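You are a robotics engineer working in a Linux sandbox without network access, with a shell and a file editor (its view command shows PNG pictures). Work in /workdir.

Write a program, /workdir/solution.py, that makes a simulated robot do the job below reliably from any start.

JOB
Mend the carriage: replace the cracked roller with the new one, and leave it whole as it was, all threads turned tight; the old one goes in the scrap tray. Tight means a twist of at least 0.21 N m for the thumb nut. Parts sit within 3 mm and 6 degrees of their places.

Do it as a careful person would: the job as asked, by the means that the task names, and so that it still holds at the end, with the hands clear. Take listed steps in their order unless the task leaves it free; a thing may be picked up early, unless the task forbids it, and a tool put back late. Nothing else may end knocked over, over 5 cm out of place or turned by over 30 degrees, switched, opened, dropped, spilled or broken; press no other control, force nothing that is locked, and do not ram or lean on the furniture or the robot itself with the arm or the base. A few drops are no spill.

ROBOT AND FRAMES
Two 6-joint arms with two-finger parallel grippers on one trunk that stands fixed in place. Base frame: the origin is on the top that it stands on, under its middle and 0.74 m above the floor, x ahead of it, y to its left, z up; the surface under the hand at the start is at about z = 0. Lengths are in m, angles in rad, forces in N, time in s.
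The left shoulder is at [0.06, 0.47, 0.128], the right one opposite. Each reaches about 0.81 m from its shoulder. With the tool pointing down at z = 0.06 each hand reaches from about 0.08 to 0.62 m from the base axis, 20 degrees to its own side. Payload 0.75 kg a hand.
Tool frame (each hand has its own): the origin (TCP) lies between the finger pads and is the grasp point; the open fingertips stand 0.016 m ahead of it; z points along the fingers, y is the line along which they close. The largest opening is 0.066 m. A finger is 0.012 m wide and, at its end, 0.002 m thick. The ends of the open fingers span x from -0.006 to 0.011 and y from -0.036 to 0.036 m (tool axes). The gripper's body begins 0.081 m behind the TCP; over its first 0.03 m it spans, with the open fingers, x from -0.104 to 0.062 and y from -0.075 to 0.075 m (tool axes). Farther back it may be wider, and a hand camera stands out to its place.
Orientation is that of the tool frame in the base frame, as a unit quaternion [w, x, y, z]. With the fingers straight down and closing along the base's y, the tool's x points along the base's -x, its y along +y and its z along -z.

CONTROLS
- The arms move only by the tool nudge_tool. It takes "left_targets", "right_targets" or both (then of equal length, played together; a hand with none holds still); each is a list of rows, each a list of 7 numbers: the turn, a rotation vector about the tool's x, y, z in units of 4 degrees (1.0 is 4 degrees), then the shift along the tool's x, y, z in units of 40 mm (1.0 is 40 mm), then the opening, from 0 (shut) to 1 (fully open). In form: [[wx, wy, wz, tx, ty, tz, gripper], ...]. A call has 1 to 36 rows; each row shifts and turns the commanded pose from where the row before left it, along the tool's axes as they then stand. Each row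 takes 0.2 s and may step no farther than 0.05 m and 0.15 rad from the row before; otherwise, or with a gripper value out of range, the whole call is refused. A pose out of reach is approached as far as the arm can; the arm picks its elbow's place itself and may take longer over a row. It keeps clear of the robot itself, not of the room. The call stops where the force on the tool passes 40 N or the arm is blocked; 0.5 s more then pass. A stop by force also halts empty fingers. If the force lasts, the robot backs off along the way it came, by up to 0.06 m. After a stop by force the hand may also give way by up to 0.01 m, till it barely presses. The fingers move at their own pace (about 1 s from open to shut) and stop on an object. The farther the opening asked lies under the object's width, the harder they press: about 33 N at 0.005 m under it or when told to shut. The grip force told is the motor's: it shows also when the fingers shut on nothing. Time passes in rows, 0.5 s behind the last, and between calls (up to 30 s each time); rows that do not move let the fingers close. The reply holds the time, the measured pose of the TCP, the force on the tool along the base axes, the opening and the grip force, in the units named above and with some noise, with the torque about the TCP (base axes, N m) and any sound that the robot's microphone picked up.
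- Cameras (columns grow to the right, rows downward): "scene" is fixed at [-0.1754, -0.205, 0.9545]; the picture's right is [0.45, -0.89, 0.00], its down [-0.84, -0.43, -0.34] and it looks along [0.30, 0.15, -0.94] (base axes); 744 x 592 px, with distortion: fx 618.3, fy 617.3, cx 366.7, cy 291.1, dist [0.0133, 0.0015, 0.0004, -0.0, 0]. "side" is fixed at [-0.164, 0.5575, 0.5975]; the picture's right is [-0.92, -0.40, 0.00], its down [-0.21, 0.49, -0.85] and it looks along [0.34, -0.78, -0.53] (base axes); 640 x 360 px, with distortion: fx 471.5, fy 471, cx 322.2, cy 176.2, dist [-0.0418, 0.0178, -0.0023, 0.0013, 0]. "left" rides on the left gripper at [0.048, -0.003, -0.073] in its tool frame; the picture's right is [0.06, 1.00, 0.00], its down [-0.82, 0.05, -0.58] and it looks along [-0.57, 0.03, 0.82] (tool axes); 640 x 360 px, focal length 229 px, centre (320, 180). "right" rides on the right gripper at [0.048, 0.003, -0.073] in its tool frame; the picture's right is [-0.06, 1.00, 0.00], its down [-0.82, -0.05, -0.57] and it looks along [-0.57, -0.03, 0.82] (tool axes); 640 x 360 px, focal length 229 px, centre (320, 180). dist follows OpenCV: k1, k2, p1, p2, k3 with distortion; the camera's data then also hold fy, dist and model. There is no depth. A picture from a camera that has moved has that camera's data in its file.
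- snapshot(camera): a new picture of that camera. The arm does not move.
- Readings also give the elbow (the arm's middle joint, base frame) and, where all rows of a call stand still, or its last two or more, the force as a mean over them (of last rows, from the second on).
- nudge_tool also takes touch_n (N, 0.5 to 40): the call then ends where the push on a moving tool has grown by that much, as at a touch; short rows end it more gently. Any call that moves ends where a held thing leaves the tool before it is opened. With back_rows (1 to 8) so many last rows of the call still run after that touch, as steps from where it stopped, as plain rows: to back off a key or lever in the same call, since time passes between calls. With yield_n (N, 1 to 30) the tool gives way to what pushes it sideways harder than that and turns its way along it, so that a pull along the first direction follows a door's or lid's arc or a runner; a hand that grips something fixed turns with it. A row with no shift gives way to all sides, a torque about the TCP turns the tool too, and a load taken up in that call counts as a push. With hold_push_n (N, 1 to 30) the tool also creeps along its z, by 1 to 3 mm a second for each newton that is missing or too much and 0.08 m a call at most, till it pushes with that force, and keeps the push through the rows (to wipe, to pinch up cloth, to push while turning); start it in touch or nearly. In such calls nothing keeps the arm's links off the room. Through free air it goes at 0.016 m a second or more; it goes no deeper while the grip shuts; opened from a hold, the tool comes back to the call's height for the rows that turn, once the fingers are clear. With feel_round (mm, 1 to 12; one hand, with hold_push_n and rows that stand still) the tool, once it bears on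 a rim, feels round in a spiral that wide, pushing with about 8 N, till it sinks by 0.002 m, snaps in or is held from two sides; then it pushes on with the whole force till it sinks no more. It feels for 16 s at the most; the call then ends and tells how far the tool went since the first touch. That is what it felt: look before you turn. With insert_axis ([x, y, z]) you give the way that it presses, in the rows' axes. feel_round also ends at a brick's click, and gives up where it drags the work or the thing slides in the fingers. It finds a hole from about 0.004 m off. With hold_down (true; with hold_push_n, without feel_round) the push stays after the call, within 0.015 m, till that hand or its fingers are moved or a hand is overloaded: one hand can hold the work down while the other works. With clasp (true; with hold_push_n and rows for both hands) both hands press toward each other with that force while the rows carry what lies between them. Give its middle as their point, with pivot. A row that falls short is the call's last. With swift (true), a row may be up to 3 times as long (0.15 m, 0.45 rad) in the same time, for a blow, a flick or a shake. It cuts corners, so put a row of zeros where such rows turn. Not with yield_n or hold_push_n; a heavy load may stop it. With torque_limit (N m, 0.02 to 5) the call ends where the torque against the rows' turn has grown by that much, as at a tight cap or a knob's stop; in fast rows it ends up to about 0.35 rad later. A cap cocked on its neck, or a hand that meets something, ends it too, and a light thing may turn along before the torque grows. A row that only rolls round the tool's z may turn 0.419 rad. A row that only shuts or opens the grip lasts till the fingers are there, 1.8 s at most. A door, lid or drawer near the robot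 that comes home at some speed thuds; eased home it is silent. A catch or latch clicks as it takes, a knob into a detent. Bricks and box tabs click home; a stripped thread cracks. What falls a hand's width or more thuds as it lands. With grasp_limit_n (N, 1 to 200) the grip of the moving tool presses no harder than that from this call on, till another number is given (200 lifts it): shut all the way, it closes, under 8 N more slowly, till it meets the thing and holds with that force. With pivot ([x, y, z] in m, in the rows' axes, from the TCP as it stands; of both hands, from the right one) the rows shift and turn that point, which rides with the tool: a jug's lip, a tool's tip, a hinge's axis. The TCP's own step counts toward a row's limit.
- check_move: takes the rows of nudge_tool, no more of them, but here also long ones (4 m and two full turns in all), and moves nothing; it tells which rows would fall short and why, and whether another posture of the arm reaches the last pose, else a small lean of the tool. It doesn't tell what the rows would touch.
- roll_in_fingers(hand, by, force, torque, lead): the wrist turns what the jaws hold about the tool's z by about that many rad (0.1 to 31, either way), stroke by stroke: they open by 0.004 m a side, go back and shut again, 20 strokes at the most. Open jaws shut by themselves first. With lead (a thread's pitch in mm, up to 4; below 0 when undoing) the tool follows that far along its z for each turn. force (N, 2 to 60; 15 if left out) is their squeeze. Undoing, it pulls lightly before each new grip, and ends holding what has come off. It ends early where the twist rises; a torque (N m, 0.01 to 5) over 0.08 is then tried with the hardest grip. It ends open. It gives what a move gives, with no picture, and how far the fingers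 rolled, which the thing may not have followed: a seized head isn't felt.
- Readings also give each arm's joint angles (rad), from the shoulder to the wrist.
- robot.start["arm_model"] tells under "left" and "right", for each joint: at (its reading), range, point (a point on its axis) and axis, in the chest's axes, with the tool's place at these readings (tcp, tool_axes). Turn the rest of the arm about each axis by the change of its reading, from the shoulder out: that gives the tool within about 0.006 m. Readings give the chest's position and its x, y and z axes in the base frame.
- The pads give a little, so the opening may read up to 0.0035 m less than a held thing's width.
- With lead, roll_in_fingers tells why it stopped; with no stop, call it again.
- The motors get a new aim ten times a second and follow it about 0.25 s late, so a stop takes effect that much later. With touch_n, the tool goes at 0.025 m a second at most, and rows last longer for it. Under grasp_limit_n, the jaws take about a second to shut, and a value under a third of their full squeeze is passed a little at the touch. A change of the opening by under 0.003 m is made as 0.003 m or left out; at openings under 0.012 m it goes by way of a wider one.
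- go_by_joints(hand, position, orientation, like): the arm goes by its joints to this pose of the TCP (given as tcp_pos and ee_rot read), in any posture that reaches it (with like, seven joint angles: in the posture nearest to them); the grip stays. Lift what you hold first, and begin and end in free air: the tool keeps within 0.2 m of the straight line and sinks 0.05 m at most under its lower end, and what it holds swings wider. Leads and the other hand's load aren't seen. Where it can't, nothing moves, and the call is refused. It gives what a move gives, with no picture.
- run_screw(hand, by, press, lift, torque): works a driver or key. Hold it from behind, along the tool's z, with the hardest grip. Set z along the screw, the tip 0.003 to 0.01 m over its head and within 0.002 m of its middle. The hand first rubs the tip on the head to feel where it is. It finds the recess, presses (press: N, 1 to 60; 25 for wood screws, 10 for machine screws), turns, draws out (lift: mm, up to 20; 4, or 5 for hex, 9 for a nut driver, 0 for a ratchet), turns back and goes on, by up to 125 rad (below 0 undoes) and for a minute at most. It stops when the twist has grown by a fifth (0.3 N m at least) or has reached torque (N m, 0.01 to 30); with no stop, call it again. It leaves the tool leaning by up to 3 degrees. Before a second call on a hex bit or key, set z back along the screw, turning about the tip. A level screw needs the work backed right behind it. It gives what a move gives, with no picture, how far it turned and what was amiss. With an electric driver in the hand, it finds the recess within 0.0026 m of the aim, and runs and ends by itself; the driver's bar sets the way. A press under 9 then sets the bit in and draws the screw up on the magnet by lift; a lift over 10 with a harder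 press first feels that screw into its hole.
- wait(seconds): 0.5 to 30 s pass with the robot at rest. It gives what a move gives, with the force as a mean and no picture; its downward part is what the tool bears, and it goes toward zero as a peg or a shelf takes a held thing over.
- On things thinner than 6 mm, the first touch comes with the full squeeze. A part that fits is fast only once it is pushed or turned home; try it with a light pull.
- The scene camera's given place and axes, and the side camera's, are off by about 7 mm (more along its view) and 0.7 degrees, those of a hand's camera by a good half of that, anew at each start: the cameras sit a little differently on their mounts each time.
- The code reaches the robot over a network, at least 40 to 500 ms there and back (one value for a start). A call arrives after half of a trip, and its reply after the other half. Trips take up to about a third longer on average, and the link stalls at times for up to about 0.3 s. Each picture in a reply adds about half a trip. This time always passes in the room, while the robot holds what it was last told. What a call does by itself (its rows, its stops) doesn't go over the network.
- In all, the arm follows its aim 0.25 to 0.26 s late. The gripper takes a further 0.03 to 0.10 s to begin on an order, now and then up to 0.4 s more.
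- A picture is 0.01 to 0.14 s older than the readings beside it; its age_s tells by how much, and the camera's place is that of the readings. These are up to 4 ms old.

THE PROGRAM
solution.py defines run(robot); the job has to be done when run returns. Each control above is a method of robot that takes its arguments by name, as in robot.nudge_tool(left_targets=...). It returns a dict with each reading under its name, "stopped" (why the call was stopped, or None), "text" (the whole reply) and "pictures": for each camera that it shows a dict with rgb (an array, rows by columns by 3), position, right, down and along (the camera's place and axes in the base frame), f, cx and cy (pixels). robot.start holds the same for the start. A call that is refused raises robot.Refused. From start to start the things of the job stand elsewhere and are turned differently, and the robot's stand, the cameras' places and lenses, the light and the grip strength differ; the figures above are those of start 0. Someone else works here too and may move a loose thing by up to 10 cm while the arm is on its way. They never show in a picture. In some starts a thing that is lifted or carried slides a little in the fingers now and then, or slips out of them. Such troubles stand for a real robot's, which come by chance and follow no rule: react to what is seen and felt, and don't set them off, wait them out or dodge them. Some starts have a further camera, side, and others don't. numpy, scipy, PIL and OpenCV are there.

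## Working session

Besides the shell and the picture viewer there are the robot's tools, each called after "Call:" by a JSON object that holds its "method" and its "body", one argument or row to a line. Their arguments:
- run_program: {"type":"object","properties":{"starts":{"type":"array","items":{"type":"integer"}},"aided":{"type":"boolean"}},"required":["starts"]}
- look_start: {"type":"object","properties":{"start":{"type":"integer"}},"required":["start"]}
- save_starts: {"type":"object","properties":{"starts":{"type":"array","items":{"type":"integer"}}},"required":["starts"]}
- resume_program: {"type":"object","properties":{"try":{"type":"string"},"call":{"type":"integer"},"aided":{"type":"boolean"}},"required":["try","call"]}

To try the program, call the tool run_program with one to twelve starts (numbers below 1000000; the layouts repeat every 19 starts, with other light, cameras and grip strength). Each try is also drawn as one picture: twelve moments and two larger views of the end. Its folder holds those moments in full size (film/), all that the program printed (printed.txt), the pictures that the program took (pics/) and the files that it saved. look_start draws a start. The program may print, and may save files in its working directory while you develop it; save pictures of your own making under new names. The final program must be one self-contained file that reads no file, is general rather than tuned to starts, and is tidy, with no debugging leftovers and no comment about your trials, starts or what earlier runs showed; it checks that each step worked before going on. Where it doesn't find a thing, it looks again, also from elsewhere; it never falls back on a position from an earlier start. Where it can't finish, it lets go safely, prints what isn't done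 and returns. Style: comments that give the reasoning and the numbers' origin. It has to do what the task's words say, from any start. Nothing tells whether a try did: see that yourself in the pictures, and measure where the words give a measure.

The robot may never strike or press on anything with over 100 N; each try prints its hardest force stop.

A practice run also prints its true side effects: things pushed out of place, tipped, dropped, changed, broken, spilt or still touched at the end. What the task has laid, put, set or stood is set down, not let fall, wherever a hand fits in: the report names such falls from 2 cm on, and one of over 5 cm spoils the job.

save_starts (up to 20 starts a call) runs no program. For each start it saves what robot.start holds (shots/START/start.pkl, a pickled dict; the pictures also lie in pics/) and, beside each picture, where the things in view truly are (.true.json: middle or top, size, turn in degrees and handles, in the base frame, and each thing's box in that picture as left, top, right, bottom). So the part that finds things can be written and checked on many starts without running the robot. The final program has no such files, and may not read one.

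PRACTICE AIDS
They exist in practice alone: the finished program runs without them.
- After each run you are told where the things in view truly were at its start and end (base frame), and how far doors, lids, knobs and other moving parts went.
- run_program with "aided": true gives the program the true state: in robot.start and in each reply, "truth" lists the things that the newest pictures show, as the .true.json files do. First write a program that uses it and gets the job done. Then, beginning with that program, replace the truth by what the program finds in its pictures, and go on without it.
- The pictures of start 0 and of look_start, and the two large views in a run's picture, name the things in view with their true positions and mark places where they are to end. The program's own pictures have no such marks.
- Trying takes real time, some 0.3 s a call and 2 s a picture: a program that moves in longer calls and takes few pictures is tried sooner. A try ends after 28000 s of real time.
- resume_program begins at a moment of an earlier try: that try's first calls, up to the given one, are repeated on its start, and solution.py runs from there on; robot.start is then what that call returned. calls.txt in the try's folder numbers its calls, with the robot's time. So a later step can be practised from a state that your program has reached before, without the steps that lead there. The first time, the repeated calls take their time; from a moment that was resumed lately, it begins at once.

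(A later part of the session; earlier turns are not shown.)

```bash
cd /workdir; cat src/60_hands.py
```

```text
# ---------------------------------------------------------------- getting about, taking and putting

HOVER = 30 * MM               # from a grip back to where the fingertips are clear of the part
AMPLE = 20 * MM               # more room than this round the hand is no better
LEAN = (-55 * DEG, 38 * DEG)  # how far the hand can lean on the top before its body comes near it
YAWS = np.arange(-12, 12) * 15 * DEG


def opening_for(part):
    return min(WIDE_OPEN, 2 * part.shape.radius + 14 * MM)


def tips_over_foot(part):
    """The fingertips stay 3 mm above what a ring lies on, at the nut's head, and 2 mm above the deck's plate."""
    return {DECK: DECK.plate + 2 * MM, NUT: 4.5 * MM}.get(part.shape, 3 * MM)


def grip_on(part, place, turn, lean=0.0):
    """The tool's pose that grips a part at that place across its axis."""
    middle = part.shape.middle[2]
    tool = place @ pointing_down(0, 0, middle, turn) @ twist([0, lean, 0, 0, 0, 0])
    tool = backed(tool, TIP_AHEAD + tips_over_foot(part) - middle)
    return raised(tool, max(0, 2 * MM - apply(tool, hand_points(opening_for(part)))[:, 2].min()))


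def tool_for(part, place, yaw):
    """The tool's pose, at about that yaw, that stands the part in the hand on that place.

    Where the hand cannot lean far enough for that, the part stands on its edge there.
    """
    turn = yaw - yaw_of(place @ inverse(part.pose))
    tool = place @ upright(yaw=turn if part.shape.round else np.pi * round(turn / np.pi)) @ inverse(part.pose)
    about = upright(*apply(part.pose, part.shape.middle))
    tool = tool @ about @ twist([0, np.clip(lean_of(tool), *LEAN) - lean_of(tool), 0, 0, 0, 0]) @ inverse(about)
    return raised(tool, place[2, 3] - part.shape.lowest(tool @ part.pose))


def sits_square(part):
    """Whether the part in the hand is held well enough to go onto its stud or pin."""
    depth = part.pose[2, 3] - TIP_AHEAD - tips_over_foot(part)
    return (-part.pose[2, 2] > np.cos(12 * DEG) and abs(part.pose[0, 3]) < 8 * MM and -2.5 * MM < depth < 7 * MM
            and (part.shape.round or abs(part.pose[0, 1]) < np.sin(20 * DEG)))


class Hands:
    """What either arm does with a single part. Only one arm at a time is away from its rest."""

    def __init__(self, robot):
        self.bench = Bench(robot)
        self.arms = {1: Arm(robot, "left"), -1: Arm(robot, "right")}
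        self.busy = None

    # ---- getting about

    @staticmethod
    def carriage_yaw(arm, part=None):
        """The camera looks along the carriage from the arm's own side, where it sees most of the jig.

        With the deck it looks across, and so sees both of its holes.
        """
        return 0 if part and part.shape is DECK else -arm.sign * np.pi / 2

    @staticmethod
    def rest_pose(arm):
        """In front of its shoulder, out of the other arm's way and of the scene camera's view."""
        return inverse(upright(*arm.state[6:10])) @ pointing_down(0.24, arm.sign * 0.42, 0.22, -arm.sign * 0.6)

    def travel(self, arm, target):
        """Goes up only as far as the things on the way ask, across, and straight down."""
        if self.busy is not arm:
            self.rest()
        self.busy, bench = arm, self.bench
        start, points, tall = arm.tool, hand_points(max(arm.opening, arm.grip)), bench.tall()
        if arm.load:
            points = np.vstack([points, apply(arm.load.pose, arm.load.shape.corners)])

        def room(route, things):
            """Someone may have moved a loose thing, so it also keeps above the tallest of those."""
            tools, angles = [route[0]], arm.angles
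            for tool in route[1:]:
                tools += arm.line(tools[-1], angles, tool, 10 * MM)
                reached = arm.angles_for(tool)
                angles = angles if reached is None else reached
            above = min(apply(tool, points)[:, 2].min() for tool in tools) - TRAY.height
            return min(bench.room(tools, points, things).min(), above, 10 * MM)

        def lifted(route):
            low = bench.standing(but=tall)
            for height in np.arange(0.04, 0.18, 6 * MM):
                way = [raised(tool, max(0, height - tool[2, 3])) for tool in route]
                if room(way, low) > 5 * MM:
                    break
            return way

        route = lifted([start, target])
        if room(route, tall) < 5 * MM:
            # Near the mast or the leaflet it may have to turn at one end, or to go by the carriage.
            halfway = (0, (start[1, 3] + target[1, 3]) / 2)
            vias = [pointing_down(*at, (start[2, 3] + target[2, 3]) / 2, yaw_of(like))
                    for at, like in ((target[:2, 3], start), (start[:2, 3], target), (halfway, start), (halfway, target))]
            routes = [route] + [lifted([start, via, target]) for via in vias if arm.angles_for(via) is not None]
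            route = max(routes, key=lambda way: min(room(way, tall), 5 * MM))
        arm.move(*route, target, step=12 * MM if arm.load else 25 * MM)

    def rest(self):
        if self.busy:
            self.travel(self.busy, self.rest_pose(self.busy))
            self.busy = None

    def choose(self, arm, tools, costs, opening, but=(), least=-1.0):
        """Of these tool poses the one within reach that has most room for its cost, and that room."""
        points = np.vstack([hand_points(opening) - (0, 0, back) for back in (0, HOVER / 2, HOVER)])
        rooms = np.minimum(self.bench.room(tools, points, self.bench.standing(but)), AMPLE)
        for index in np.argsort(np.array(costs) - rooms + 0.1 * (rooms < 0))[:40]:
            tool = tools[index]
            if rooms[index] > least and all(arm.angles_for(at) is not None
                                            for at in (tool, raised(backed(tool, HOVER), 0.05))):
                return tool, rooms[index]
        return None, -1.0

    def best_grip(self, arm, part, place, liked=None):
        """The best grip on a part at that place, and the room round the hand; (None, -1) out of reach.

        A part that lies on its side or upside down is taken with the hand leaning, so that it
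        can be stood up by leaning the other way. Costs are in metres of room.
        """
        liked = self.carriage_yaw(arm, part) if liked is None else liked
        tools, costs = [], []
        for lean in np.arange(-180, 180, 9) * DEG if tilt_of(place) > 10 * DEG else [0]:
            for turn in YAWS:
                tool = grip_on(part, place, turn, lean)
                if LEAN[0] <= lean_of(tool) <= LEAN[1] and abs(tool[2, 1]) < np.sin(35 * DEG):
                    tools.append(tool)
                    costs.append(30 * MM * abs(lean - np.clip(lean, *LEAN)) + 3 * MM * abs(lean)
                                 + 10 * MM * abs(tool[2, 1]) + 2 * MM * abs(wrapped(yaw_of(tool) - liked))
                                 + 15 * MM * abs(wrapped(turn, np.pi)) * (not part.shape.round))
        return self.choose(arm, tools, costs, opening_for(part), [part])

    # ---- finding

    def view_over(self, arm, point, height=0.13):
        tools = [pointing_down(*point, height, yaw) for yaw in YAWS]
        view, room = self.choose(arm, tools, 2 * MM * abs(wrapped(YAWS - self.carriage_yaw(arm))), WIDE_OPEN)
        return view if room > 0 else None

    def places_to_search(self, thing):
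        """Where it last was, where the scene camera shows it, and then all round the jig."""
        if thing.pose is not None:
            yield thing.pose[:2, 3]
        self.rest()
        place = self.bench.spot(self.bench.look_from_afar(), thing)
        if place is not None:
            yield place[:2, 3]
        own_side = 1 if thing.pose is not None and thing.pose[1, 3] > 0 else -1
        for side in (own_side, -own_side):
            for x, y in ((0, 0.03), (-0.08, 0.12), (0.08, 0.15), (0, 0.28), (-0.1, 0.26), (0.15, 0.3)):
                yield np.array([x, side * y])

    def search(self, thing, arms=None):
        """Finds a thing that has fallen or been moved."""
        thing.lost = True
        for point in self.places_to_search(thing):
            for arm in arms or sorted(self.arms.values(), key=lambda arm: -arm.sign * point[1] - 0.1 * (arm is self.busy)):
                view = self.view_over(arm, point)
                if view is not None:
                    self.travel(arm, view)
                    if self.bench.locate(self.bench.look(arm), thing, point, 0.25):
                        return
                    break
        raise Trouble(f"the {thing.name} was not found")

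    def hover_over(self, arm, part):
        """Brings the open hand over a part, measures where that is, and gives the grip for it."""
        bench, arm.grip = self.bench, opening_for(part)
        if part.seated:
            yaw = self.carriage_yaw(arm, part)
            self.travel(arm, backed(grip_on(part, bench.seat_of(part, part.pose[2, 3]), yaw), HOVER))
            picture = bench.look(arm)
            guess = bench.seat_of(part, part.pose[2, 3])
            fit = bench.measure(picture, part, guess, ON_POST)
            part.pose = bench.seat_of(part, fit.pose[2, 3]) if fit.share > 0.6 else guess
            return grip_on(part, part.pose, yaw)
        grip, _ = self.best_grip(arm, part, part.pose)
        for _ in range(4):
            if grip is None:
                break
            arm.grip = WIDE_OPEN
            self.travel(arm, backed(grip, HOVER + 10 * MM))
            if not bench.locate(bench.look(arm), part, part.middle()[:2], 0.12):
                part.lost = True
                raise Mishap(f"the {part.name} is not where it was")
            before, (grip, _) = grip, self.best_grip(arm, part, part.pose, yaw_of(grip))
            change = None if grip is None else untwist(inverse(before) @ grip)
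            if grip is not None and np.linalg.norm(change[3:]) < 15 * MM and np.linalg.norm(change[:3]) < 25 * DEG:
                arm.grip = opening_for(part)
                return grip
        raise Mishap(f"the {arm.side} hand found no grip on the {part.name}")

    # ---- taking and letting go

    @staticmethod
    def reach_to(arm, grip):
        """Lines up with the fingertips just above the part, and then goes down round it."""
        arm.move(backed(grip, 18 * MM))
        arm.settle(backed(grip, 18 * MM), within=1.5 * MM, height_within=2 * MM)
        arm.move(grip, step=5 * MM, touch_n=20)
        arm.settle(grip)

    @staticmethod
    def shut_on(arm, part):
        arm.set_grip(0.0)
        if abs(arm.opening + 1.5 * MM - 2 * part.shape.radius) > 3.5 * MM:
            arm.set_grip(opening_for(part))
            part.lost, part.seated = True, False
            raise Mishap(f"the fingers did not get hold of the {part.name}")

    def take(self, arm, part):
        self.reach_to(arm, self.hover_over(arm, part))
        self.shut_on(arm, part)
        lowest, over_jig = part.shape.lowest(part.pose), JIG.beside(part.middle()) < 0
        in_hand = inverse(arm.tool) @ part.pose
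        part.pose = upright(y=-apply(in_hand, part.shape.middle)[1]) @ in_hand  # the fingers centre it
        part.holder, part.seated, arm.load = arm, False, part
        arm.move(raised(arm.tool, max(15 * MM, (part.post + 6 * MM - lowest) * over_jig)), step=4 * MM)
        self.check_load(arm)

    def check_load(self, arm):
        picture = self.bench.look(arm)
        self.bench.measure_load(picture, arm.load)
        return picture

    @staticmethod
    def let_go(arm):
        part = arm.release()
        arm.set_grip(opening_for(part))
        arm.move(backed(arm.tool, HOVER), step=8 * MM)

    # ---- putting down

    def set_down(self, arm, place, yaw, stuff="top"):
        """Sets the load down on that place, unless anything but that stuff shows there."""
        part = arm.load
        self.travel(arm, raised(tool_for(part, place, yaw), TRAY.height + 6 * MM - place[2, 3]))
        if not self.bench.is_bare(self.check_load(arm), part, place, stuff):
            return False
        tool = tool_for(part, place, yaw)
        arm.move(raised(tool, 10 * MM), step=8 * MM)
        arm.move(raised(tool, -1 * MM), step=3 * MM)  # the arm gives, so that is a light touch
        self.let_go(arm)
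        if tilt_of(part.pose) > 10 * DEG:
            part.lost = True  # it has tipped over from its edge
        else:
            part.pose = upright(*part.pose[:2, 3], place[2, 3], yaw_of(part.pose))
        return True

    def parking_places(self, arm, next_arm):
        """Places clear of all known things, the nearest to the carriage first, each with the tool's yaw there.

        They lie ahead of the mast and between the arms' feet, where the top is sure to be.
        """
        bench, part = self.bench, arm.load
        spots = apply(bench.mast.pose, grid(np.arange(30, 420, 15), np.arange(-330, 331, 15), [0]) * MM)
        spots = sorted(spots[:, :2], key=lambda spot: np.linalg.norm(spot - (-0.02, (arm.sign + next_arm.sign) * 0.09)))
        places = np.array([upright(*spot, 0, turn) for spot in spots for turn in [0, np.pi / 2][:2 - part.shape.round]])
        gaps = bench.room(places, part.shape.footprint, bench.standing())
        for gap in (30 * MM, 16 * MM):
            for place in places[gaps > gap]:
                yaws = YAWS if part.shape.round else (0, np.pi)
                tools = [tool_for(part, place, yaw + yaw_of(place)) for yaw in yaws]
                costs = [2 * MM * abs(wrapped(yaw_of(tool) - self.carriage_yaw(arm, part))) for tool in tools]
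                tool, _ = self.choose(arm, tools, costs, opening_for(part), least=0.6 * gap)
                if tool is not None and self.best_grip(next_arm, part, place)[1] > 0.6 * gap:
                    yield place, yaw_of(tool)

    def park(self, arm, next_arm):
        """Puts the load down where `next_arm` can take it."""
        taken = []
        for place, yaw in self.parking_places(arm, next_arm):
            if all(np.linalg.norm((place - other)[:2, 3]) > 50 * MM for other in taken):
                if self.set_down(arm, place, yaw):
                    return
                taken.append(place)
        raise Trouble(f"there is no free place for the {arm.load.name}")

    def thread_on(self, arm, depth):
        """Slips the load over its stud or pin, and down till its foot is at `depth`."""
        part, yaw = arm.load, self.carriage_yaw(arm, arm.load)
        yaw_within = 0.4 * DEG if part.shape is DECK else 5 * DEG  # 0.4 degrees are 0.5 mm at a stud

        def tool_at(height, shift=(0, 0)):
            return tool_for(part, upright(*shift) @ self.bench.seat_of(part, height), yaw)

        def off_seat():
            self.check_load(arm)
            return (part.where() - self.bench.seat_of(part))[:3, 3]

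        self.travel(arm, tool_at(part.post + 8 * MM))
        # The chamfers forgive about 1.5 mm. If it stands on the tip, it tries a little to each side.
        for shift in np.array([(0, 0), (0, 0), (1, 0), (-1, 0), (0, 1), (0, -1)]) * MM:
            for _ in range(2):
                off_seat()
                if not sits_square(part):
                    raise Mishap(f"the {part.name} has slid in the fingers")
                arm.settle(tool_at(part.post + 3.5 * MM, shift), part.pose[:3, 3], 0.6 * MM, yaw_within=yaw_within)
            arm.move(raised(arm.tool, max(part.post - 6 * MM, depth - 2 * MM) - part.where()[2, 3]), step=2 * MM)
            off = off_seat()
            if np.hypot(*off[:2]) < 1.8 * MM and part.where()[2, 3] < max(part.post - 2.5 * MM, depth + 1.5 * MM):
                break
            arm.move(tool_at(part.post + 6 * MM), step=4 * MM)
        else:
            raise Mishap(f"the {part.name} does not go on")
        if part.where()[2, 3] > depth + 2 * MM:
            arm.move(raised(arm.tool, depth - 1.5 * MM - part.where()[2, 3]), step=3 * MM)
            self.check_load(arm)
```

```bash
cd /workdir; cat src/70_job.py; cat dev/devtools.py; cat dev/ed.py dev/fake.py dev/rep.py dev/hand1.py
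```

```text
# ---------------------------------------------------------------- the job

PITCH = 1 * MM       # of the studs' thread, measured
NUT_FREE = 63 * MM   # a nut that is off its thread rests on the stud's tip at this height
# The wrist's torque reading includes up to 0.05 N m of friction and scatters by 0.03, so 0.38 is
# safely above the 0.21 asked for. The fingers slip on the knurl at about 0.45.
TIGHT, TIGHT_ENOUGH = 0.38, 0.31


class Job(Hands):
    def __init__(self, robot):
        super().__init__(robot)
        self.robot, self.step = robot, "finding the carriage"

    # ---- the start

    def survey(self):
        bench = self.bench
        for arm in self.arms.values():
            arm.calibrate_mount(Picture(self.robot.start["pictures"][arm.side]))
            # Straight back first: the hands may start right next to the leaflet.
            back = arm.tool
            back[0, 3] = min(back[0, 3], 0.24)
            arm.move(back, self.rest_pose(arm))
        for _ in range(3):
            jig = bench.find_jig()
            if jig is not None:
                break
        else:
            raise Trouble("the carriage was not found")
        bench.find_leaflet()
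        for thing in (bench.tray, bench.new_roller):
            thing.pose = bench.spot(bench.scene, thing)
            thing.lost = thing.pose is None
        for arm in self.arms.values():
            arm.state[6:10] = *jig[:2, 3], 0, yaw_of(jig)

    def calibrate(self, arm):
        """Two views of the jig, a quarter turn apart, tell the joints' offsets from the jig's place."""
        along, found = self.carriage_yaw(arm), 0
        for x, y, z, yaw in ((0, 0.05, 0.17, along), (-0.02, 0.05, 0.14, 0), (0, 0.08, 0.14, along),
                             (-0.03, 0, 0.19, 0), (0, 0.03, 0.2, along)):
            self.travel(arm, pointing_down(x, arm.sign * y, z, yaw))
            picture = arm.snapshot()
            if not found:
                arm.calibrate_mount(picture)
            found += self.bench.place_camera(arm, picture)
            if found == 2:
                self.bench.place_robot(inverse(upright(*arm.state[6:10])))
                return
        raise Trouble(f"the {arm.side} hand's camera does not find the jig")

    def find_cracked_roller(self, arm):
        """With the deck off all four rollers show; the worn one has lost its orange."""
        bench = self.bench
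        rollers = [roller for roller in bench.rollers if roller.seated]
        for y, z in ((0.04, 0.12), (0, 0.11), (0.06, 0.16)):
            self.travel(arm, pointing_down(0, arm.sign * y, z, self.carriage_yaw(arm)))
            picture, orange = bench.look(arm), []
            for roller in rollers:
                tyre = moved(roller.pose, circle(12.5 * MM, ROLLER.height))
                pixels = picture.pixels(apply(inverse(picture.camera), tyre[:, :3]))
                shown = bench.in_view(picture, picture.camera, tyre, roller) & picture.covers(pixels)
                orange.append(sample(picture.shows("orange"), pixels)[shown].mean() if shown.sum() > 5 else 1)
            self.orange = orange
            if min(orange) < 0.3 and sorted(orange)[1] > min(orange) + 0.3:
                return rollers[np.argmin(orange)]
        raise Trouble("the cracked roller was not told from the others")

    # ---- carrying

    def carry(self, arm, part, deliver, arrived):
        """Has `arm` deliver a part, and begins anew whenever it gets away.

        A part that only the other arm reaches, or that is held askew, is parked and taken again.
        """
        for _ in range(12):
            try:
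                if part.lost:
                    self.search(part)
                    part.seated = part.seat is not None and self.is_home(part)
                if not part.holder:
                    if arrived(part):
                        return
                    hands = (arm, self.arms[-arm.sign])
                    self.take(arm if part.seated else
                              max(hands, key=lambda hand: min(self.best_grip(hand, part, part.pose)[1], MM)), part)
                if part.holder is arm and sits_square(part):
                    deliver(arm, part)
                else:
                    self.park(part.holder, arm)
            except Mishap as mishap:
                print(f"{mishap}; trying again")
                self.back_off(part)
        raise Trouble(f"the {part.name} got away too often")

    def back_off(self, part):
        arm = self.busy
        if arm:
            if not arm.load:
                arm.set_grip(opening_for(part))
            try:
                arm.move(backed(arm.tool, HOVER), step=8 * MM)
            except Mishap as mishap:
                print(mishap)

    def is_home(self, part):
        """Whether it sits on its stud or pin and is down; a nut need only rest on the stud's tip."""
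        off = (part.pose - self.bench.seat_of(part))[:3, 3]
        high = 2.5 * MM + (NUT_FREE - NUT_SEAT) * (part.shape is NUT)
        return (np.hypot(*off[:2]) < 2.5 * MM and -3 * MM < off[2] < high and tilt_of(part.pose) < 5 * DEG
                and (part.shape.round or abs(wrapped(yaw_of(part.pose), np.pi)) < 3 * DEG))

    def put_aside(self, arm, part):
        def is_parked(part):
            return (tilt_of(part.pose) < 10 * DEG and part.pose[2, 3] < 2 * MM
                    and self.bench.room([part.pose], part.shape.footprint, [self.bench.jig])[0] > 10 * MM
                    and self.best_grip(arm, part, part.pose)[1] > 5 * MM)

        self.carry(arm, part, lambda *_: self.park(arm, arm), is_parked)

    def put_in_tray(self, arm, part):
        tray = self.bench.tray

        def deliver(*_):
            for _ in range(3):
                if tray.lost:
                    self.search(tray, [arm])
                place = raised(tray.pose, TRAY.floor)
                tools = [tool_for(part, place, yaw) for yaw in YAWS]
                tool, _ = self.choose(arm, tools, 2 * MM * abs(wrapped(YAWS - self.carriage_yaw(arm))), opening_for(part))
                if tool is not None and self.set_down(arm, place, yaw_of(tool), "tray"):
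                    return
                tray.lost = True
            raise Trouble("the scrap tray is out of reach")

        def is_in_tray(part):
            return not tray.lost and TRAY.beside(apply(inverse(tray.pose), part.middle())) < -20 * MM

        self.carry(arm, part, deliver, is_in_tray)

    def put_back(self, arm, part):
        def deliver(*_):
            self.thread_on(arm, NUT_FREE if part.shape is NUT else part.seat[2, 3])
            if part.shape is NUT:
                # A quarter turn under the light push that it has now makes the thread bite.
                stud = upright(*part.where()[:2, 3])
                pushed = raised(arm.tool, -1 * MM)
                arm.move(*[stud @ upright(yaw=-0.09 * k) @ inverse(stud) @ pushed for k in range(1, 17)])
            self.let_go(arm)
            part.seated = self.is_home(part)
            part.lost = not part.seated

        self.carry(arm, part, deliver, lambda part: part.seated)

    # ---- the nuts

    def stroke_ends(self, arm):
        """How far the hand can turn either way from where it is, as angles of its last joint."""
        points, ends = hand_points(arm.opening), []
        for way in (-1, 1):
            turn = 0.0
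            while (abs(turn) < 2.4 and abs(arm.angles[ROLL] + arm.sign * turn) < arm.limits[ROLL, 1] - 0.3
                   and self.bench.room([arm.tool @ upright(yaw=-turn)], points, self.bench.tall())[0] > 5 * MM):
                turn += way * 0.1
            ends.append(arm.sign * arm.angles[ROLL] + turn)
        return ends

    def turn_nut(self, arm, nut, height, **options):
        """Turns a nut stroke by stroke till it should be at that height, or the twist stops it.

        The fingers stay where they grip a tight nut; the 6 mm of thread are less than its head.
        """
        turn = (height - nut.pose[2, 3]) / PITCH * 2 * np.pi
        seat = self.bench.seat_of(nut)
        self.reach_to(arm, grip_on(nut, seat, self.carriage_yaw(arm)))
        arm.set_grip(opening_for(nut))
        first, last = self.stroke_ends(arm)[::1 if turn > 0 else -1]
        for _ in range(int(np.ceil(turn / (last - first)))):
            arm.roll(first - arm.sign * arm.angles[ROLL])
            # The thread draws the soft arm along, so it is put right now and then.
            arm.settle(grip_on(nut, seat, yaw_of(arm.tool)), within=2 * MM, height_within=2 * MM)
            self.shut_on(arm, nut)
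            stopped = arm.roll(last - first, **options)["stopped"]
            arm.set_grip(opening_for(nut))
            if stopped:
                break
            nut.pose[2, 3] = np.clip(nut.pose[2, 3] + (last - first) / (2 * np.pi) * PITCH, NUT_SEAT, NUT_FREE)
        return stopped

    def unscrew(self, arm, nut):
        """Turns a good turn more than the thread is long, and sees that the nut has risen."""
        turned = False
        for _ in range(4):
            try:
                self.hover_over(arm, nut)
                if turned and nut.pose[2, 3] > NUT_FREE - 1 * MM:
                    return
                self.turn_nut(arm, nut, NUT_FREE + 1.3 * PITCH)
                turned = True
            except Mishap as mishap:
                print(f"{mishap}; trying again")
                self.back_off(nut)
                if nut.lost:
                    self.search(nut)
                    nut.seated = self.is_home(nut)
                    if not nut.seated:
                        return
        raise Trouble(f"the {nut.name} does not come off")

    def tighten(self, arm, nut):
        """Small steps from a fresh grip, till the twist reads enough; gives the highest reading."""
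        self.reach_to(arm, grip_on(nut, self.bench.seat_of(nut), self.carriage_yaw(arm)))
        self.shut_on(arm, nut)
        twists = []
        while len(twists) < 20 and max(twists, default=0) < TIGHT:
            stopped = arm.roll(-0.05)["stopped"]
            twists.append(arm.torque[2])
            if stopped:
                break
        arm.set_grip(opening_for(nut))
        self.twists = twists
        return max(twists)

    def screw_on(self, arm, nut):
        bears = False
        for _ in range(8):
            try:
                self.put_back(arm, nut)
                self.hover_over(arm, nut)
                if bears and nut.pose[2, 3] < NUT_SEAT + 1.5 * MM and self.tighten(arm, nut) > TIGHT_ENOUGH:
                    arm.move(backed(arm.tool, HOVER), step=8 * MM)
                    return
                # The running nut takes under 0.1 N m.
                bears = self.turn_nut(arm, nut, min(nut.pose[2, 3], NUT_SEAT) - 2 * PITCH, torque_limit=0.18)
            except Mishap as mishap:
                print(f"{mishap}; trying again")
                self.back_off(nut)
        raise Trouble(f"the {nut.name} did not get tight")

    # ---- the order of the work

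    def mend(self):
        bench, left, right = self.bench, self.arms[1], self.arms[-1]
        self.survey()
        self.calibrate(left)
        self.calibrate(right)
        for arm in (right, left):
            self.step = f"taking off the {arm.side} thumb nut and buffer"
            self.unscrew(arm, bench.nuts[arm.sign])
            self.put_aside(arm, bench.nuts[arm.sign])
            self.put_aside(arm, bench.buffers[arm.sign])
        self.step = "taking off the deck"
        self.put_aside(left, bench.deck)

        self.step = "putting the cracked roller in the scrap tray"
        if bench.tray.lost:
            self.search(bench.tray)
        arm = left if bench.tray.pose[1, 3] > 0 else right
        old, new = self.find_cracked_roller(arm), bench.new_roller
        old.name, old.shape, new.seat, new.post = "cracked roller", OLD_ROLLER, old.seat, old.post
        self.put_in_tray(arm, old)
        self.step = "putting the new roller on"
        if new.lost:
            self.search(new)
        able = [arm for arm in (left, right) if arm.angles_for(raised(grip_on(new, new.seat, self.carriage_yaw(arm)), 0.15)) is not None]
        self.put_back(max(able or [arm], key=lambda arm: arm.sign * new.pose[1, 3]), new)

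        self.step = "putting the deck back"
        self.put_back(left, bench.deck)
        self.step = "putting the buffers back"
        for arm in (left, right):
            self.put_back(arm, bench.buffers[arm.sign])
        for arm in (right, left):
            self.step = f"screwing on the {arm.side} thumb nut"
            self.screw_on(arm, bench.nuts[arm.sign])
        self.rest()




# ---- development helpers (not part of the final program)
import pickle, time, os, traceback, sys
np.set_printoptions(suppress=True, precision=2, linewidth=200)
REPLAY = None
LOG = True
SPY = None
class Spy:
    def __init__(self, robot, replay=None, upto=0):
        global SPY; SPY = self
        self._r = robot; self.Refused = getattr(robot, 'Refused', Exception); self.n = 0
        self.old = []
        if replay:
            with open(replay, 'rb') as f:
                try:
                    while len(self.old) <= upto: self.old.append(pickle.load(f))
                except EOFError: pass
        self.start = self.old[0][2] if replay else robot.start
        self.last = self.start; self.truth = self.start.get('truth')
        self.file = open('replies.pkl', 'wb') if robot is not None else None
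        self.keep('start', {}, self.start)
    def keep(self, name, kw, r):
        if self.file: pickle.dump((name, kw, r), self.file); self.file.flush()
    @property
    def quiet(self): return self._r is not None and self.n < len(self.old) - 1
    def __getattr__(self, name):
        def call(**kw):
            self.n += 1
            if self.n < len(self.old):
                n0, kw0, r = self.old[self.n]
                assert n0 == name, f'replay differs at {self.n}: {n0} / {name}'
            elif self._r is None: raise SystemExit('end of replay')
            else: r = getattr(self._r, name)(**kw)
            self.keep(name, kw, r)
            if 'truth' in r: self.truth = r['truth']
            if 't' in r: self.last = r
            extra = {k: v for k, v in r.items() if k not in self.start and k not in ('truth', 'pictures', 'text', 'stopped') and 'taken' not in k and 'allow a turn' not in k and 'mean force' not in k}
            extra.pop('taken', None); extra = {k: v for k, v in extra.items() if 'stop' not in k}
            if r.get('stopped') or extra:
                say('   !', name, {k: v for k, v in kw.items() if 'targets' not in k}, '->', r.get('stopped'), extra)
            return r
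        return call
def say(*a):
    if not SPY.quiet: print(f"[{SPY.n} {SPY.last['t']:.0f}s]", *a)
def mm(v): return np.round(np.asarray(v) * 1000, 1)
def tilt(T): return np.round(np.degrees(T[:2, 2] * np.sign(T[2, 2])), 1)
def show(T): return f"{mm(T[:3,3])} tilt {tilt(T)} yaw {np.degrees(yaw_of(T)):.1f}" if T is not None else 'None'
def draw(picture, fit):
    if SPY.quiet: return
    if not hasattr(picture, 'canvas'):
        picture.canvas = np.ascontiguousarray(cv2.resize(picture.rgb[..., ::-1], None, fx=2, fy=2, interpolation=cv2.INTER_CUBIC).clip(0, 255).astype(np.uint8))
    if fit is not None and fit.count:
        for u, c in zip(fit.seen, fit.close):
            cv2.circle(picture.canvas, tuple(np.round(u * 2 + .5).astype(int)), 1, (0, 0, 255) if c else (255, 255, 0), -1)
    cv2.imwrite(f'v{SPY.n:03d}.jpg', picture.canvas, [cv2.IMWRITE_JPEG_QUALITY, 85])
def true_of(name, near):
    """True foot pose (jig frame, mm) of the nearest thing of that kind."""
    if not SPY.truth: return ''
    if not hasattr(SPY, 'origin') or callable(SPY.origin):
        found = [t for t in SPY.start.get('truth', []) if t['name'] == 'cup deck']
        SPY.origin = np.r_[found[0]['centre'][:2], 0] if found else np.zeros(3)
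    key = [k for k in ('cracked roller', 'roller', 'nut', 'buffer', 'deck', 'tray') if k in name][0]
    half = {'buffer': 0.007, 'tray': 0.013}.get(key, 0.008)
    c = [(np.array(t['centre']) - SPY.origin - (0, 0, half), t) for t in SPY.truth if key in t['name'] and 'centre' in t]
    if not c: return 'true unseen'
    p, t = min(c, key=lambda v: np.linalg.norm(v[0] - near[:3, 3]))
    return f"true {mm(p)} tilt {t.get('tilt')} yaw {t['yaw'] + 90}"
def wrap(cls, name, after=None, before=None):
    if not hasattr(cls, name): return
    f = getattr(cls, name)
    def g(self, *a, **k):
        pre = before(self, *a, **k) if before else None
        r = f(self, *a, **k)
        if after: after(self, r, pre, *a, **k)
        return r
    setattr(cls, name, g)
def _placed(self, r, pre, arm, picture):
    d = untwist(inverse(pre) @ arm.tool); f = picture.fit; draw(picture, f)
    say(f"    look {arm.side} {show(arm.tool)} | {'ok' if r else 'no'} {f.count} {f.share:.2f} innov {np.degrees(np.linalg.norm(d[:3])):.2f} {mm(d[3:])} chassis {mm(self.chassis[:2,3])} {np.degrees(yaw_of(self.chassis)):.2f}")
wrap(Bench, 'place_camera', _placed, lambda self, arm, picture: arm.tool)
def _measured(self, f, pre, picture, part, guess, *a, **k):
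    picture.fits = getattr(picture, 'fits', []) + [f]
    if not getattr(self, 'inside', 0):
        draw(picture, f); say(f"      on post {part.name} {show(f.pose)} n {f.count} {f.share:.2f} {true_of(part.name, f.pose)}")
wrap(Bench, 'measure', _measured)
def _enter(self, picture, part, *a, **k):
    self.inside = 1; picture.fits = []
    if not SPY.quiet:
        arm = [x for x in JOB.arms.values() if np.allclose(x.camera, picture.camera)][0]
        pickle.dump(dict(n=SPY.n, name=part.name, held=part.holder is not None, guess=part.where(), args=a, camera=picture.camera, tool=arm.tool, opening=arm.opening, truth=SPY.truth, chassis=self.chassis,
            others=[(p.name, p.where()) for p in self.parts + [self.tray, self.leaflet, self.mast] if p is not part and not p.lost]), CASES); CASES.flush()
    return part.pose
def _located(self, r, pre, picture, part, *a):
    self.inside = 0; fits = picture.fits; f = max(fits, key=lambda f: f.share) if fits else None; draw(picture, f)
    say(f"      locate {part.name} {r} {show(part.pose)} T {np.degrees(tilt_of(part.pose)) if r else 0:.0f} shares", np.array([f.share for f in fits[:16]]), true_of(part.name, part.pose if part.pose is not None else np.eye(4)))
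wrap(Bench, 'locate', _located, _enter)
def _load(self, r, pre, picture, part):
    self.inside = 0; fits = picture.fits; draw(picture, max(fits, key=lambda f: f.share)); d = untwist(inverse(pre) @ part.pose); h = part.pose
    slid = np.linalg.norm(d[3:]) > 2 * MM or np.linalg.norm(d[:3]) > 4 * DEG
    say(f"      held {part.name} {show(part.where())} hand {mm(h[:3,3])} {tilt(h)} {'SLID' if slid else ''} shares", np.array([f.share for f in fits]), true_of(part.name, part.where()))
wrap(Bench, 'measure_load', _load, _enter)
wrap(Bench, 'is_bare', lambda self, r, pre, *a: say('    bare', r) if not r else None)
wrap(Bench, 'spot', lambda self, r, pre, picture, thing, *a, **k: say('    spot', thing.name, show(r), f'{self.score:.2f}', '' if getattr(self, 'inside', 0) else true_of(thing.name, r if r is not None else np.eye(4))))
wrap(Arm, 'settle', lambda self, r, pre, target, point=(0, 0, 0), *a, **k: say('    settle', r, 'in', SPY.n - pre, 'off', mm(apply(self.tool, point) - apply(target, point)), 'tilt', tilt(self.tool)), lambda *a, **k: SPY.n)
wrap(Arm, 'set_grip', lambda self, r, pre, *a, **k: say(f'    grip {self.opening*1000:.1f} {r[self.side + "_grasp_force"]} N {show(self.tool)} F {self.force}') if self.grip == 0 else None)
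Arm_roll = Arm.roll
wrap(Arm, 'roll', lambda self, r, pre, *a, **k: say(f'    roll {a[0]:.2f} {show(self.tool)} F {self.force} T {self.torque[2]}', true_of('nut', self.tool)) if self.grip == 0 and abs(a[0]) > 0.1 else None)
wrap(Arm, 'move', lambda self, r, pre, *a, **k: say(f'    move {show(self.tool)} off {mm((self.tool - a[-1])[:3,3])} F {self.force}') if k.get('step', 1) < 0.0035 else None)
wrap(Arm, 'calibrate_mount', lambda self, r, pre, *a: say('  mount', self.side, r, mm((self.mount @ inverse(STATED_MOUNT[self.side]))[:3, 3])))
for _n in 'take set_down thread_on unscrew screw_on put_back put_aside put_in_tray calibrate search turn_nut'.split():
    wrap(Job, _n, None, lambda self, *a, _n=_n, **k: say(_n.upper(), *[x.name if isinstance(x, Thing) else x.side if isinstance(x, Arm) else show(x) if isinstance(x, np.ndarray) else round(x, 4) if isinstance(x, float) else '' for x in a]))
wrap(Job, 'survey', lambda self, r, pre: say('leaflet', self.bench.leaflet.lost, show(self.bench.leaflet.pose), 'mast', show(self.bench.mast.pose)))
wrap(Job, 'find_cracked_roller', lambda self, r, pre, *a: say('orange', np.array(self.orange)))
wrap(Job, 'stroke_ends', lambda self, r, pre, *a: say('  stroke', np.array(r)))
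wrap(Job, 'tighten', lambda self, r, pre, arm, nut: say('  twists', np.array(self.twists), true_of('nut', arm.tool)))
wrap(Job, 'best_grip', lambda self, r, pre, arm, part, place, *a: say('    best grip', arm.side, show(r[0]), mm(r[1])) if tilt_of(place) > 0.17 or r[1] < 0.01 else None)
def main(spy): JOB.mend()
def run(robot):
    global JOB, CASES
    spy = Spy(robot, *(REPLAY or ())); t0 = time.time(); CASES = open('cases.pkl', 'wb')
    out = sys.stdout
    if LOG: sys.stdout = open('log.txt', 'w', buffering=1)
    try:
        JOB = Job(spy); main(spy); result = 'DONE'
    except Exception as e:
        traceback.print_exc(file=sys.stdout); result = 'FAILED ' + repr(e)
    print(result); sys.stdout = out
    print(f"{result} call {spy.n} sim {spy.last['t']} real {time.time() - t0:.0f} cpu {time.process_time():.0f}")
def sub(p,*pairs):
    p='/workdir/'+p; s=open(p).read()
    for a,b in pairs:
        assert s.count(a)==1,(p,a,s.count(a))
        s=s.replace(a,b)
    open(p,'w').write(s)
import sys, os, pickle, io, contextlib, time, traceback
sys.path.insert(0,'/workdir')
import solution as S
from solution import *
S.LOG=False
os.makedirs('/tmp/fake',exist_ok=True); os.chdir('/tmp/fake')
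class Fake:
    class Refused(Exception): pass
    def __init__(self, n):
        self.start=pickle.load(open(f'/workdir/shots/{n}/start.pkl','rb')); self.t=0
        self.k={s:Arm(self,s) for s in ('left','right')}
        self.q={s:a.angles.copy() for s,a in self.k.items()}; self.cmd={s:self.k[s].forward(self.q[s]) for s in self.k}
        self.a={s:self.q[s].copy() for s in self.k}; self.open={s:0.066 for s in self.k}; self.width=0
    def reply(self):
        r={'t':self.t,'stopped':None,'text':''}
        for s in self.k:
            T=self.k[s].forward(self.a[s]); x,y,z,w=Rotation.from_matrix(T[:3,:3]).as_quat()
            r.update({s+'_tcp_pos':T[:3,3].copy(),s+'_ee_rot':[w,x,y,z],s+'_joint angles':np.insert(self.a[s],2,0),s+'_opening':self.open[s],s+'_contact_force':[0,0,0],s+'_torque':[0,0,0.4],s+'_grasp_force':0})
        return r
    def nudge_tool(self,**kw):
        for s in self.k:
            rows=kw.get(s+'_targets')
            if rows is None: continue
            assert 1<=len(rows)<=36,len(rows)
            for row in rows:
                w=np.array(row[:3])*4*DEG; v=np.array(row[3:6])*0.04
                assert np.linalg.norm(v)<=0.05 and np.linalg.norm(w)<=(0.419 if not np.any(row[:2]) else 0.15) and 0<=row[6]<=1,row
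                self.cmd[s]=self.cmd[s]@twist(np.r_[w,v]); self.open[s]=max(row[6]*0.066,self.width if row[6]==0 else 0)
                self.q[s]=self.k[s].backward(self.cmd[s],self.q[s]); self.t+=0.2; self.a[s]=np.clip(self.a[s],self.q[s]-FRICTION,self.q[s]+FRICTION)
                L=self.k[s].limits; assert (self.q[s]>L[:,0]).all() and (self.q[s]<L[:,1]).all(),self.q[s]
        self.t+=0.7; r=self.reply()
        if 'torque_limit' in kw and min(n.pose[2,3] for n in S.JOB.bench.nuts.values() if n.pose[1,3]*(1 if 'left_targets' in kw else -1)>0)<0.0571: r['stopped']='twist'
        return r
    def roll_in_fingers(self,**kw): r=self.reply(); r['stopped']='twist'; return r
    def wait(self,**kw): return self.reply()
    def snapshot(self,camera):
        p=dict(self.start['pictures'][camera])
        if camera in self.k:
            C=self.k[camera].forward(self.a[camera])@STATED_MOUNT[camera]; p.update(right=C[:3,0],down=C[:3,1],along=C[:3,2],position=C[:3,3])
        return {'pictures':{camera:p}}
class F: share=0.9; count=100; state=np.zeros(6); spread=np.eye(6)*1e-8
def measure(self,picture,part,guess,*a,**k): f=F(); f.pose=guess; return f
def locate(self,picture,part,*a): part.lost=False; return True
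Bench.place_camera=lambda *a:True; Bench.measure=measure; Bench.locate=locate; Arm.calibrate_mount=lambda *a:True; Bench.measure_load=lambda *a:None; Bench.is_bare=lambda *a:True
Job.find_cracked_roller=lambda self,*a:self.bench.rollers[0]
exec(open('/workdir/dev/fake_extra.py').read())
shut=Job.shut_on
def shut_on(self,arm,part,*a,**k): fake.width=2*part.shape.radius-0.001; return shut(arm,part,*a,**k)
Job.shut_on=shut_on
for n in map(int,sys.argv[1:]):
    fake=Fake(n); out=io.StringIO(); t0=time.time()
    with contextlib.redirect_stdout(out): S.run(fake)
    L=out.getvalue().splitlines(); open(f'/tmp/fake/{n}.txt','w').write(out.getvalue())
    print(n,L[-1][:150],' '.join(l.split('SET_DOWN')[1].split('tilt')[0].strip().replace('   0. ','')+l.split()[-1][:4] for l in L if 'SET_DOWN' in l), [l.split('stroke')[1] for l in L if 'stroke' in l][:2])
    if 'FAILED' in L[-1]: print('\n'.join(l for l in L[-24:-1] if 'File' in l and ' g' != l[-2:]))
import pickle,cv2,numpy as np,sys
sys.path.insert(0,'/workdir')
from mont import mont
def load(run):
    R=[]
    with open(f'/workdir/runs/{run}/replies.pkl','rb') as f:
        try:
            while 1: R.append(pickle.load(f))
        except EOFError: pass
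    return R
def im(R,n,g=0.7):
    p=list(R[n][2]['pictures'].values())[0]['rgb']; return (255*(p[...,::-1]/255.)**g).astype(np.uint8)
import sys,pickle,re; sys.path.insert(0,'/tmp')
from core import *
np.set_printoptions(suppress=True,precision=1,linewidth=200)
def shape_of(n): return OLD_ROLLER if 'cracked' in n else ROLLER if 'roller' in n else NUT if 'nut' in n else BUFFER if 'buffer' in n else DECK
def setup(m):
    b=Bench(None); b.parts=[Thing(n,shape_of(n),T) for n,T in m['others']]; part=Thing(m['name'],shape_of(m['name']))
    p=Picture(m['data']); p.camera=m['camera']; p.hidden=finger_shadow(p,inverse(m['camera'])@m['tool'],m['opening'])
    return b,part,p
if __name__=='__main__':
  for run in sys.argv[1:]:
    M=pickle.load(open(f'runs/{run}/measures.pkl','rb')); last=None
    for m in M:
        if not m['held']: last=None; continue
        b,part,p=setup(m)
        if last!=m['name']: ref=inverse(m['tool'])@m['guess']; print(m['name'],ref[:3,3]*1e3,np.degrees(ref[:2,2]))
        last=m['name']; g=m['tool']@ref; out=[]
        for sp in ([.7*DEG,.7*DEG,1*DEG,.8*MM,.4*MM,.6*MM],[1*DEG,4*DEG,3*DEG,3*MM,.5*MM,3*MM]):
            f=b.measure(p,part,g,sp,m['tool'][:3,:3],(4,3,2))
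            out.append(f"{np.degrees(f.state[:3])} {f.state[3:]*1e3} {f.count} {f.share:.2f}")
        t=re.findall(r'-?\d+\.',m['true'])[:3]
        print('  ',m['n'],' | '.join(out),'sd',np.degrees(np.sqrt(f.spread[1,1])).round(1),np.sqrt(np.diag(f.spread)[[3,5]])*1e3, 'true-ref',m['tool'][:3,:3].T@(np.array(t,float)-g[:3,3]*1e3) if t else '')
```

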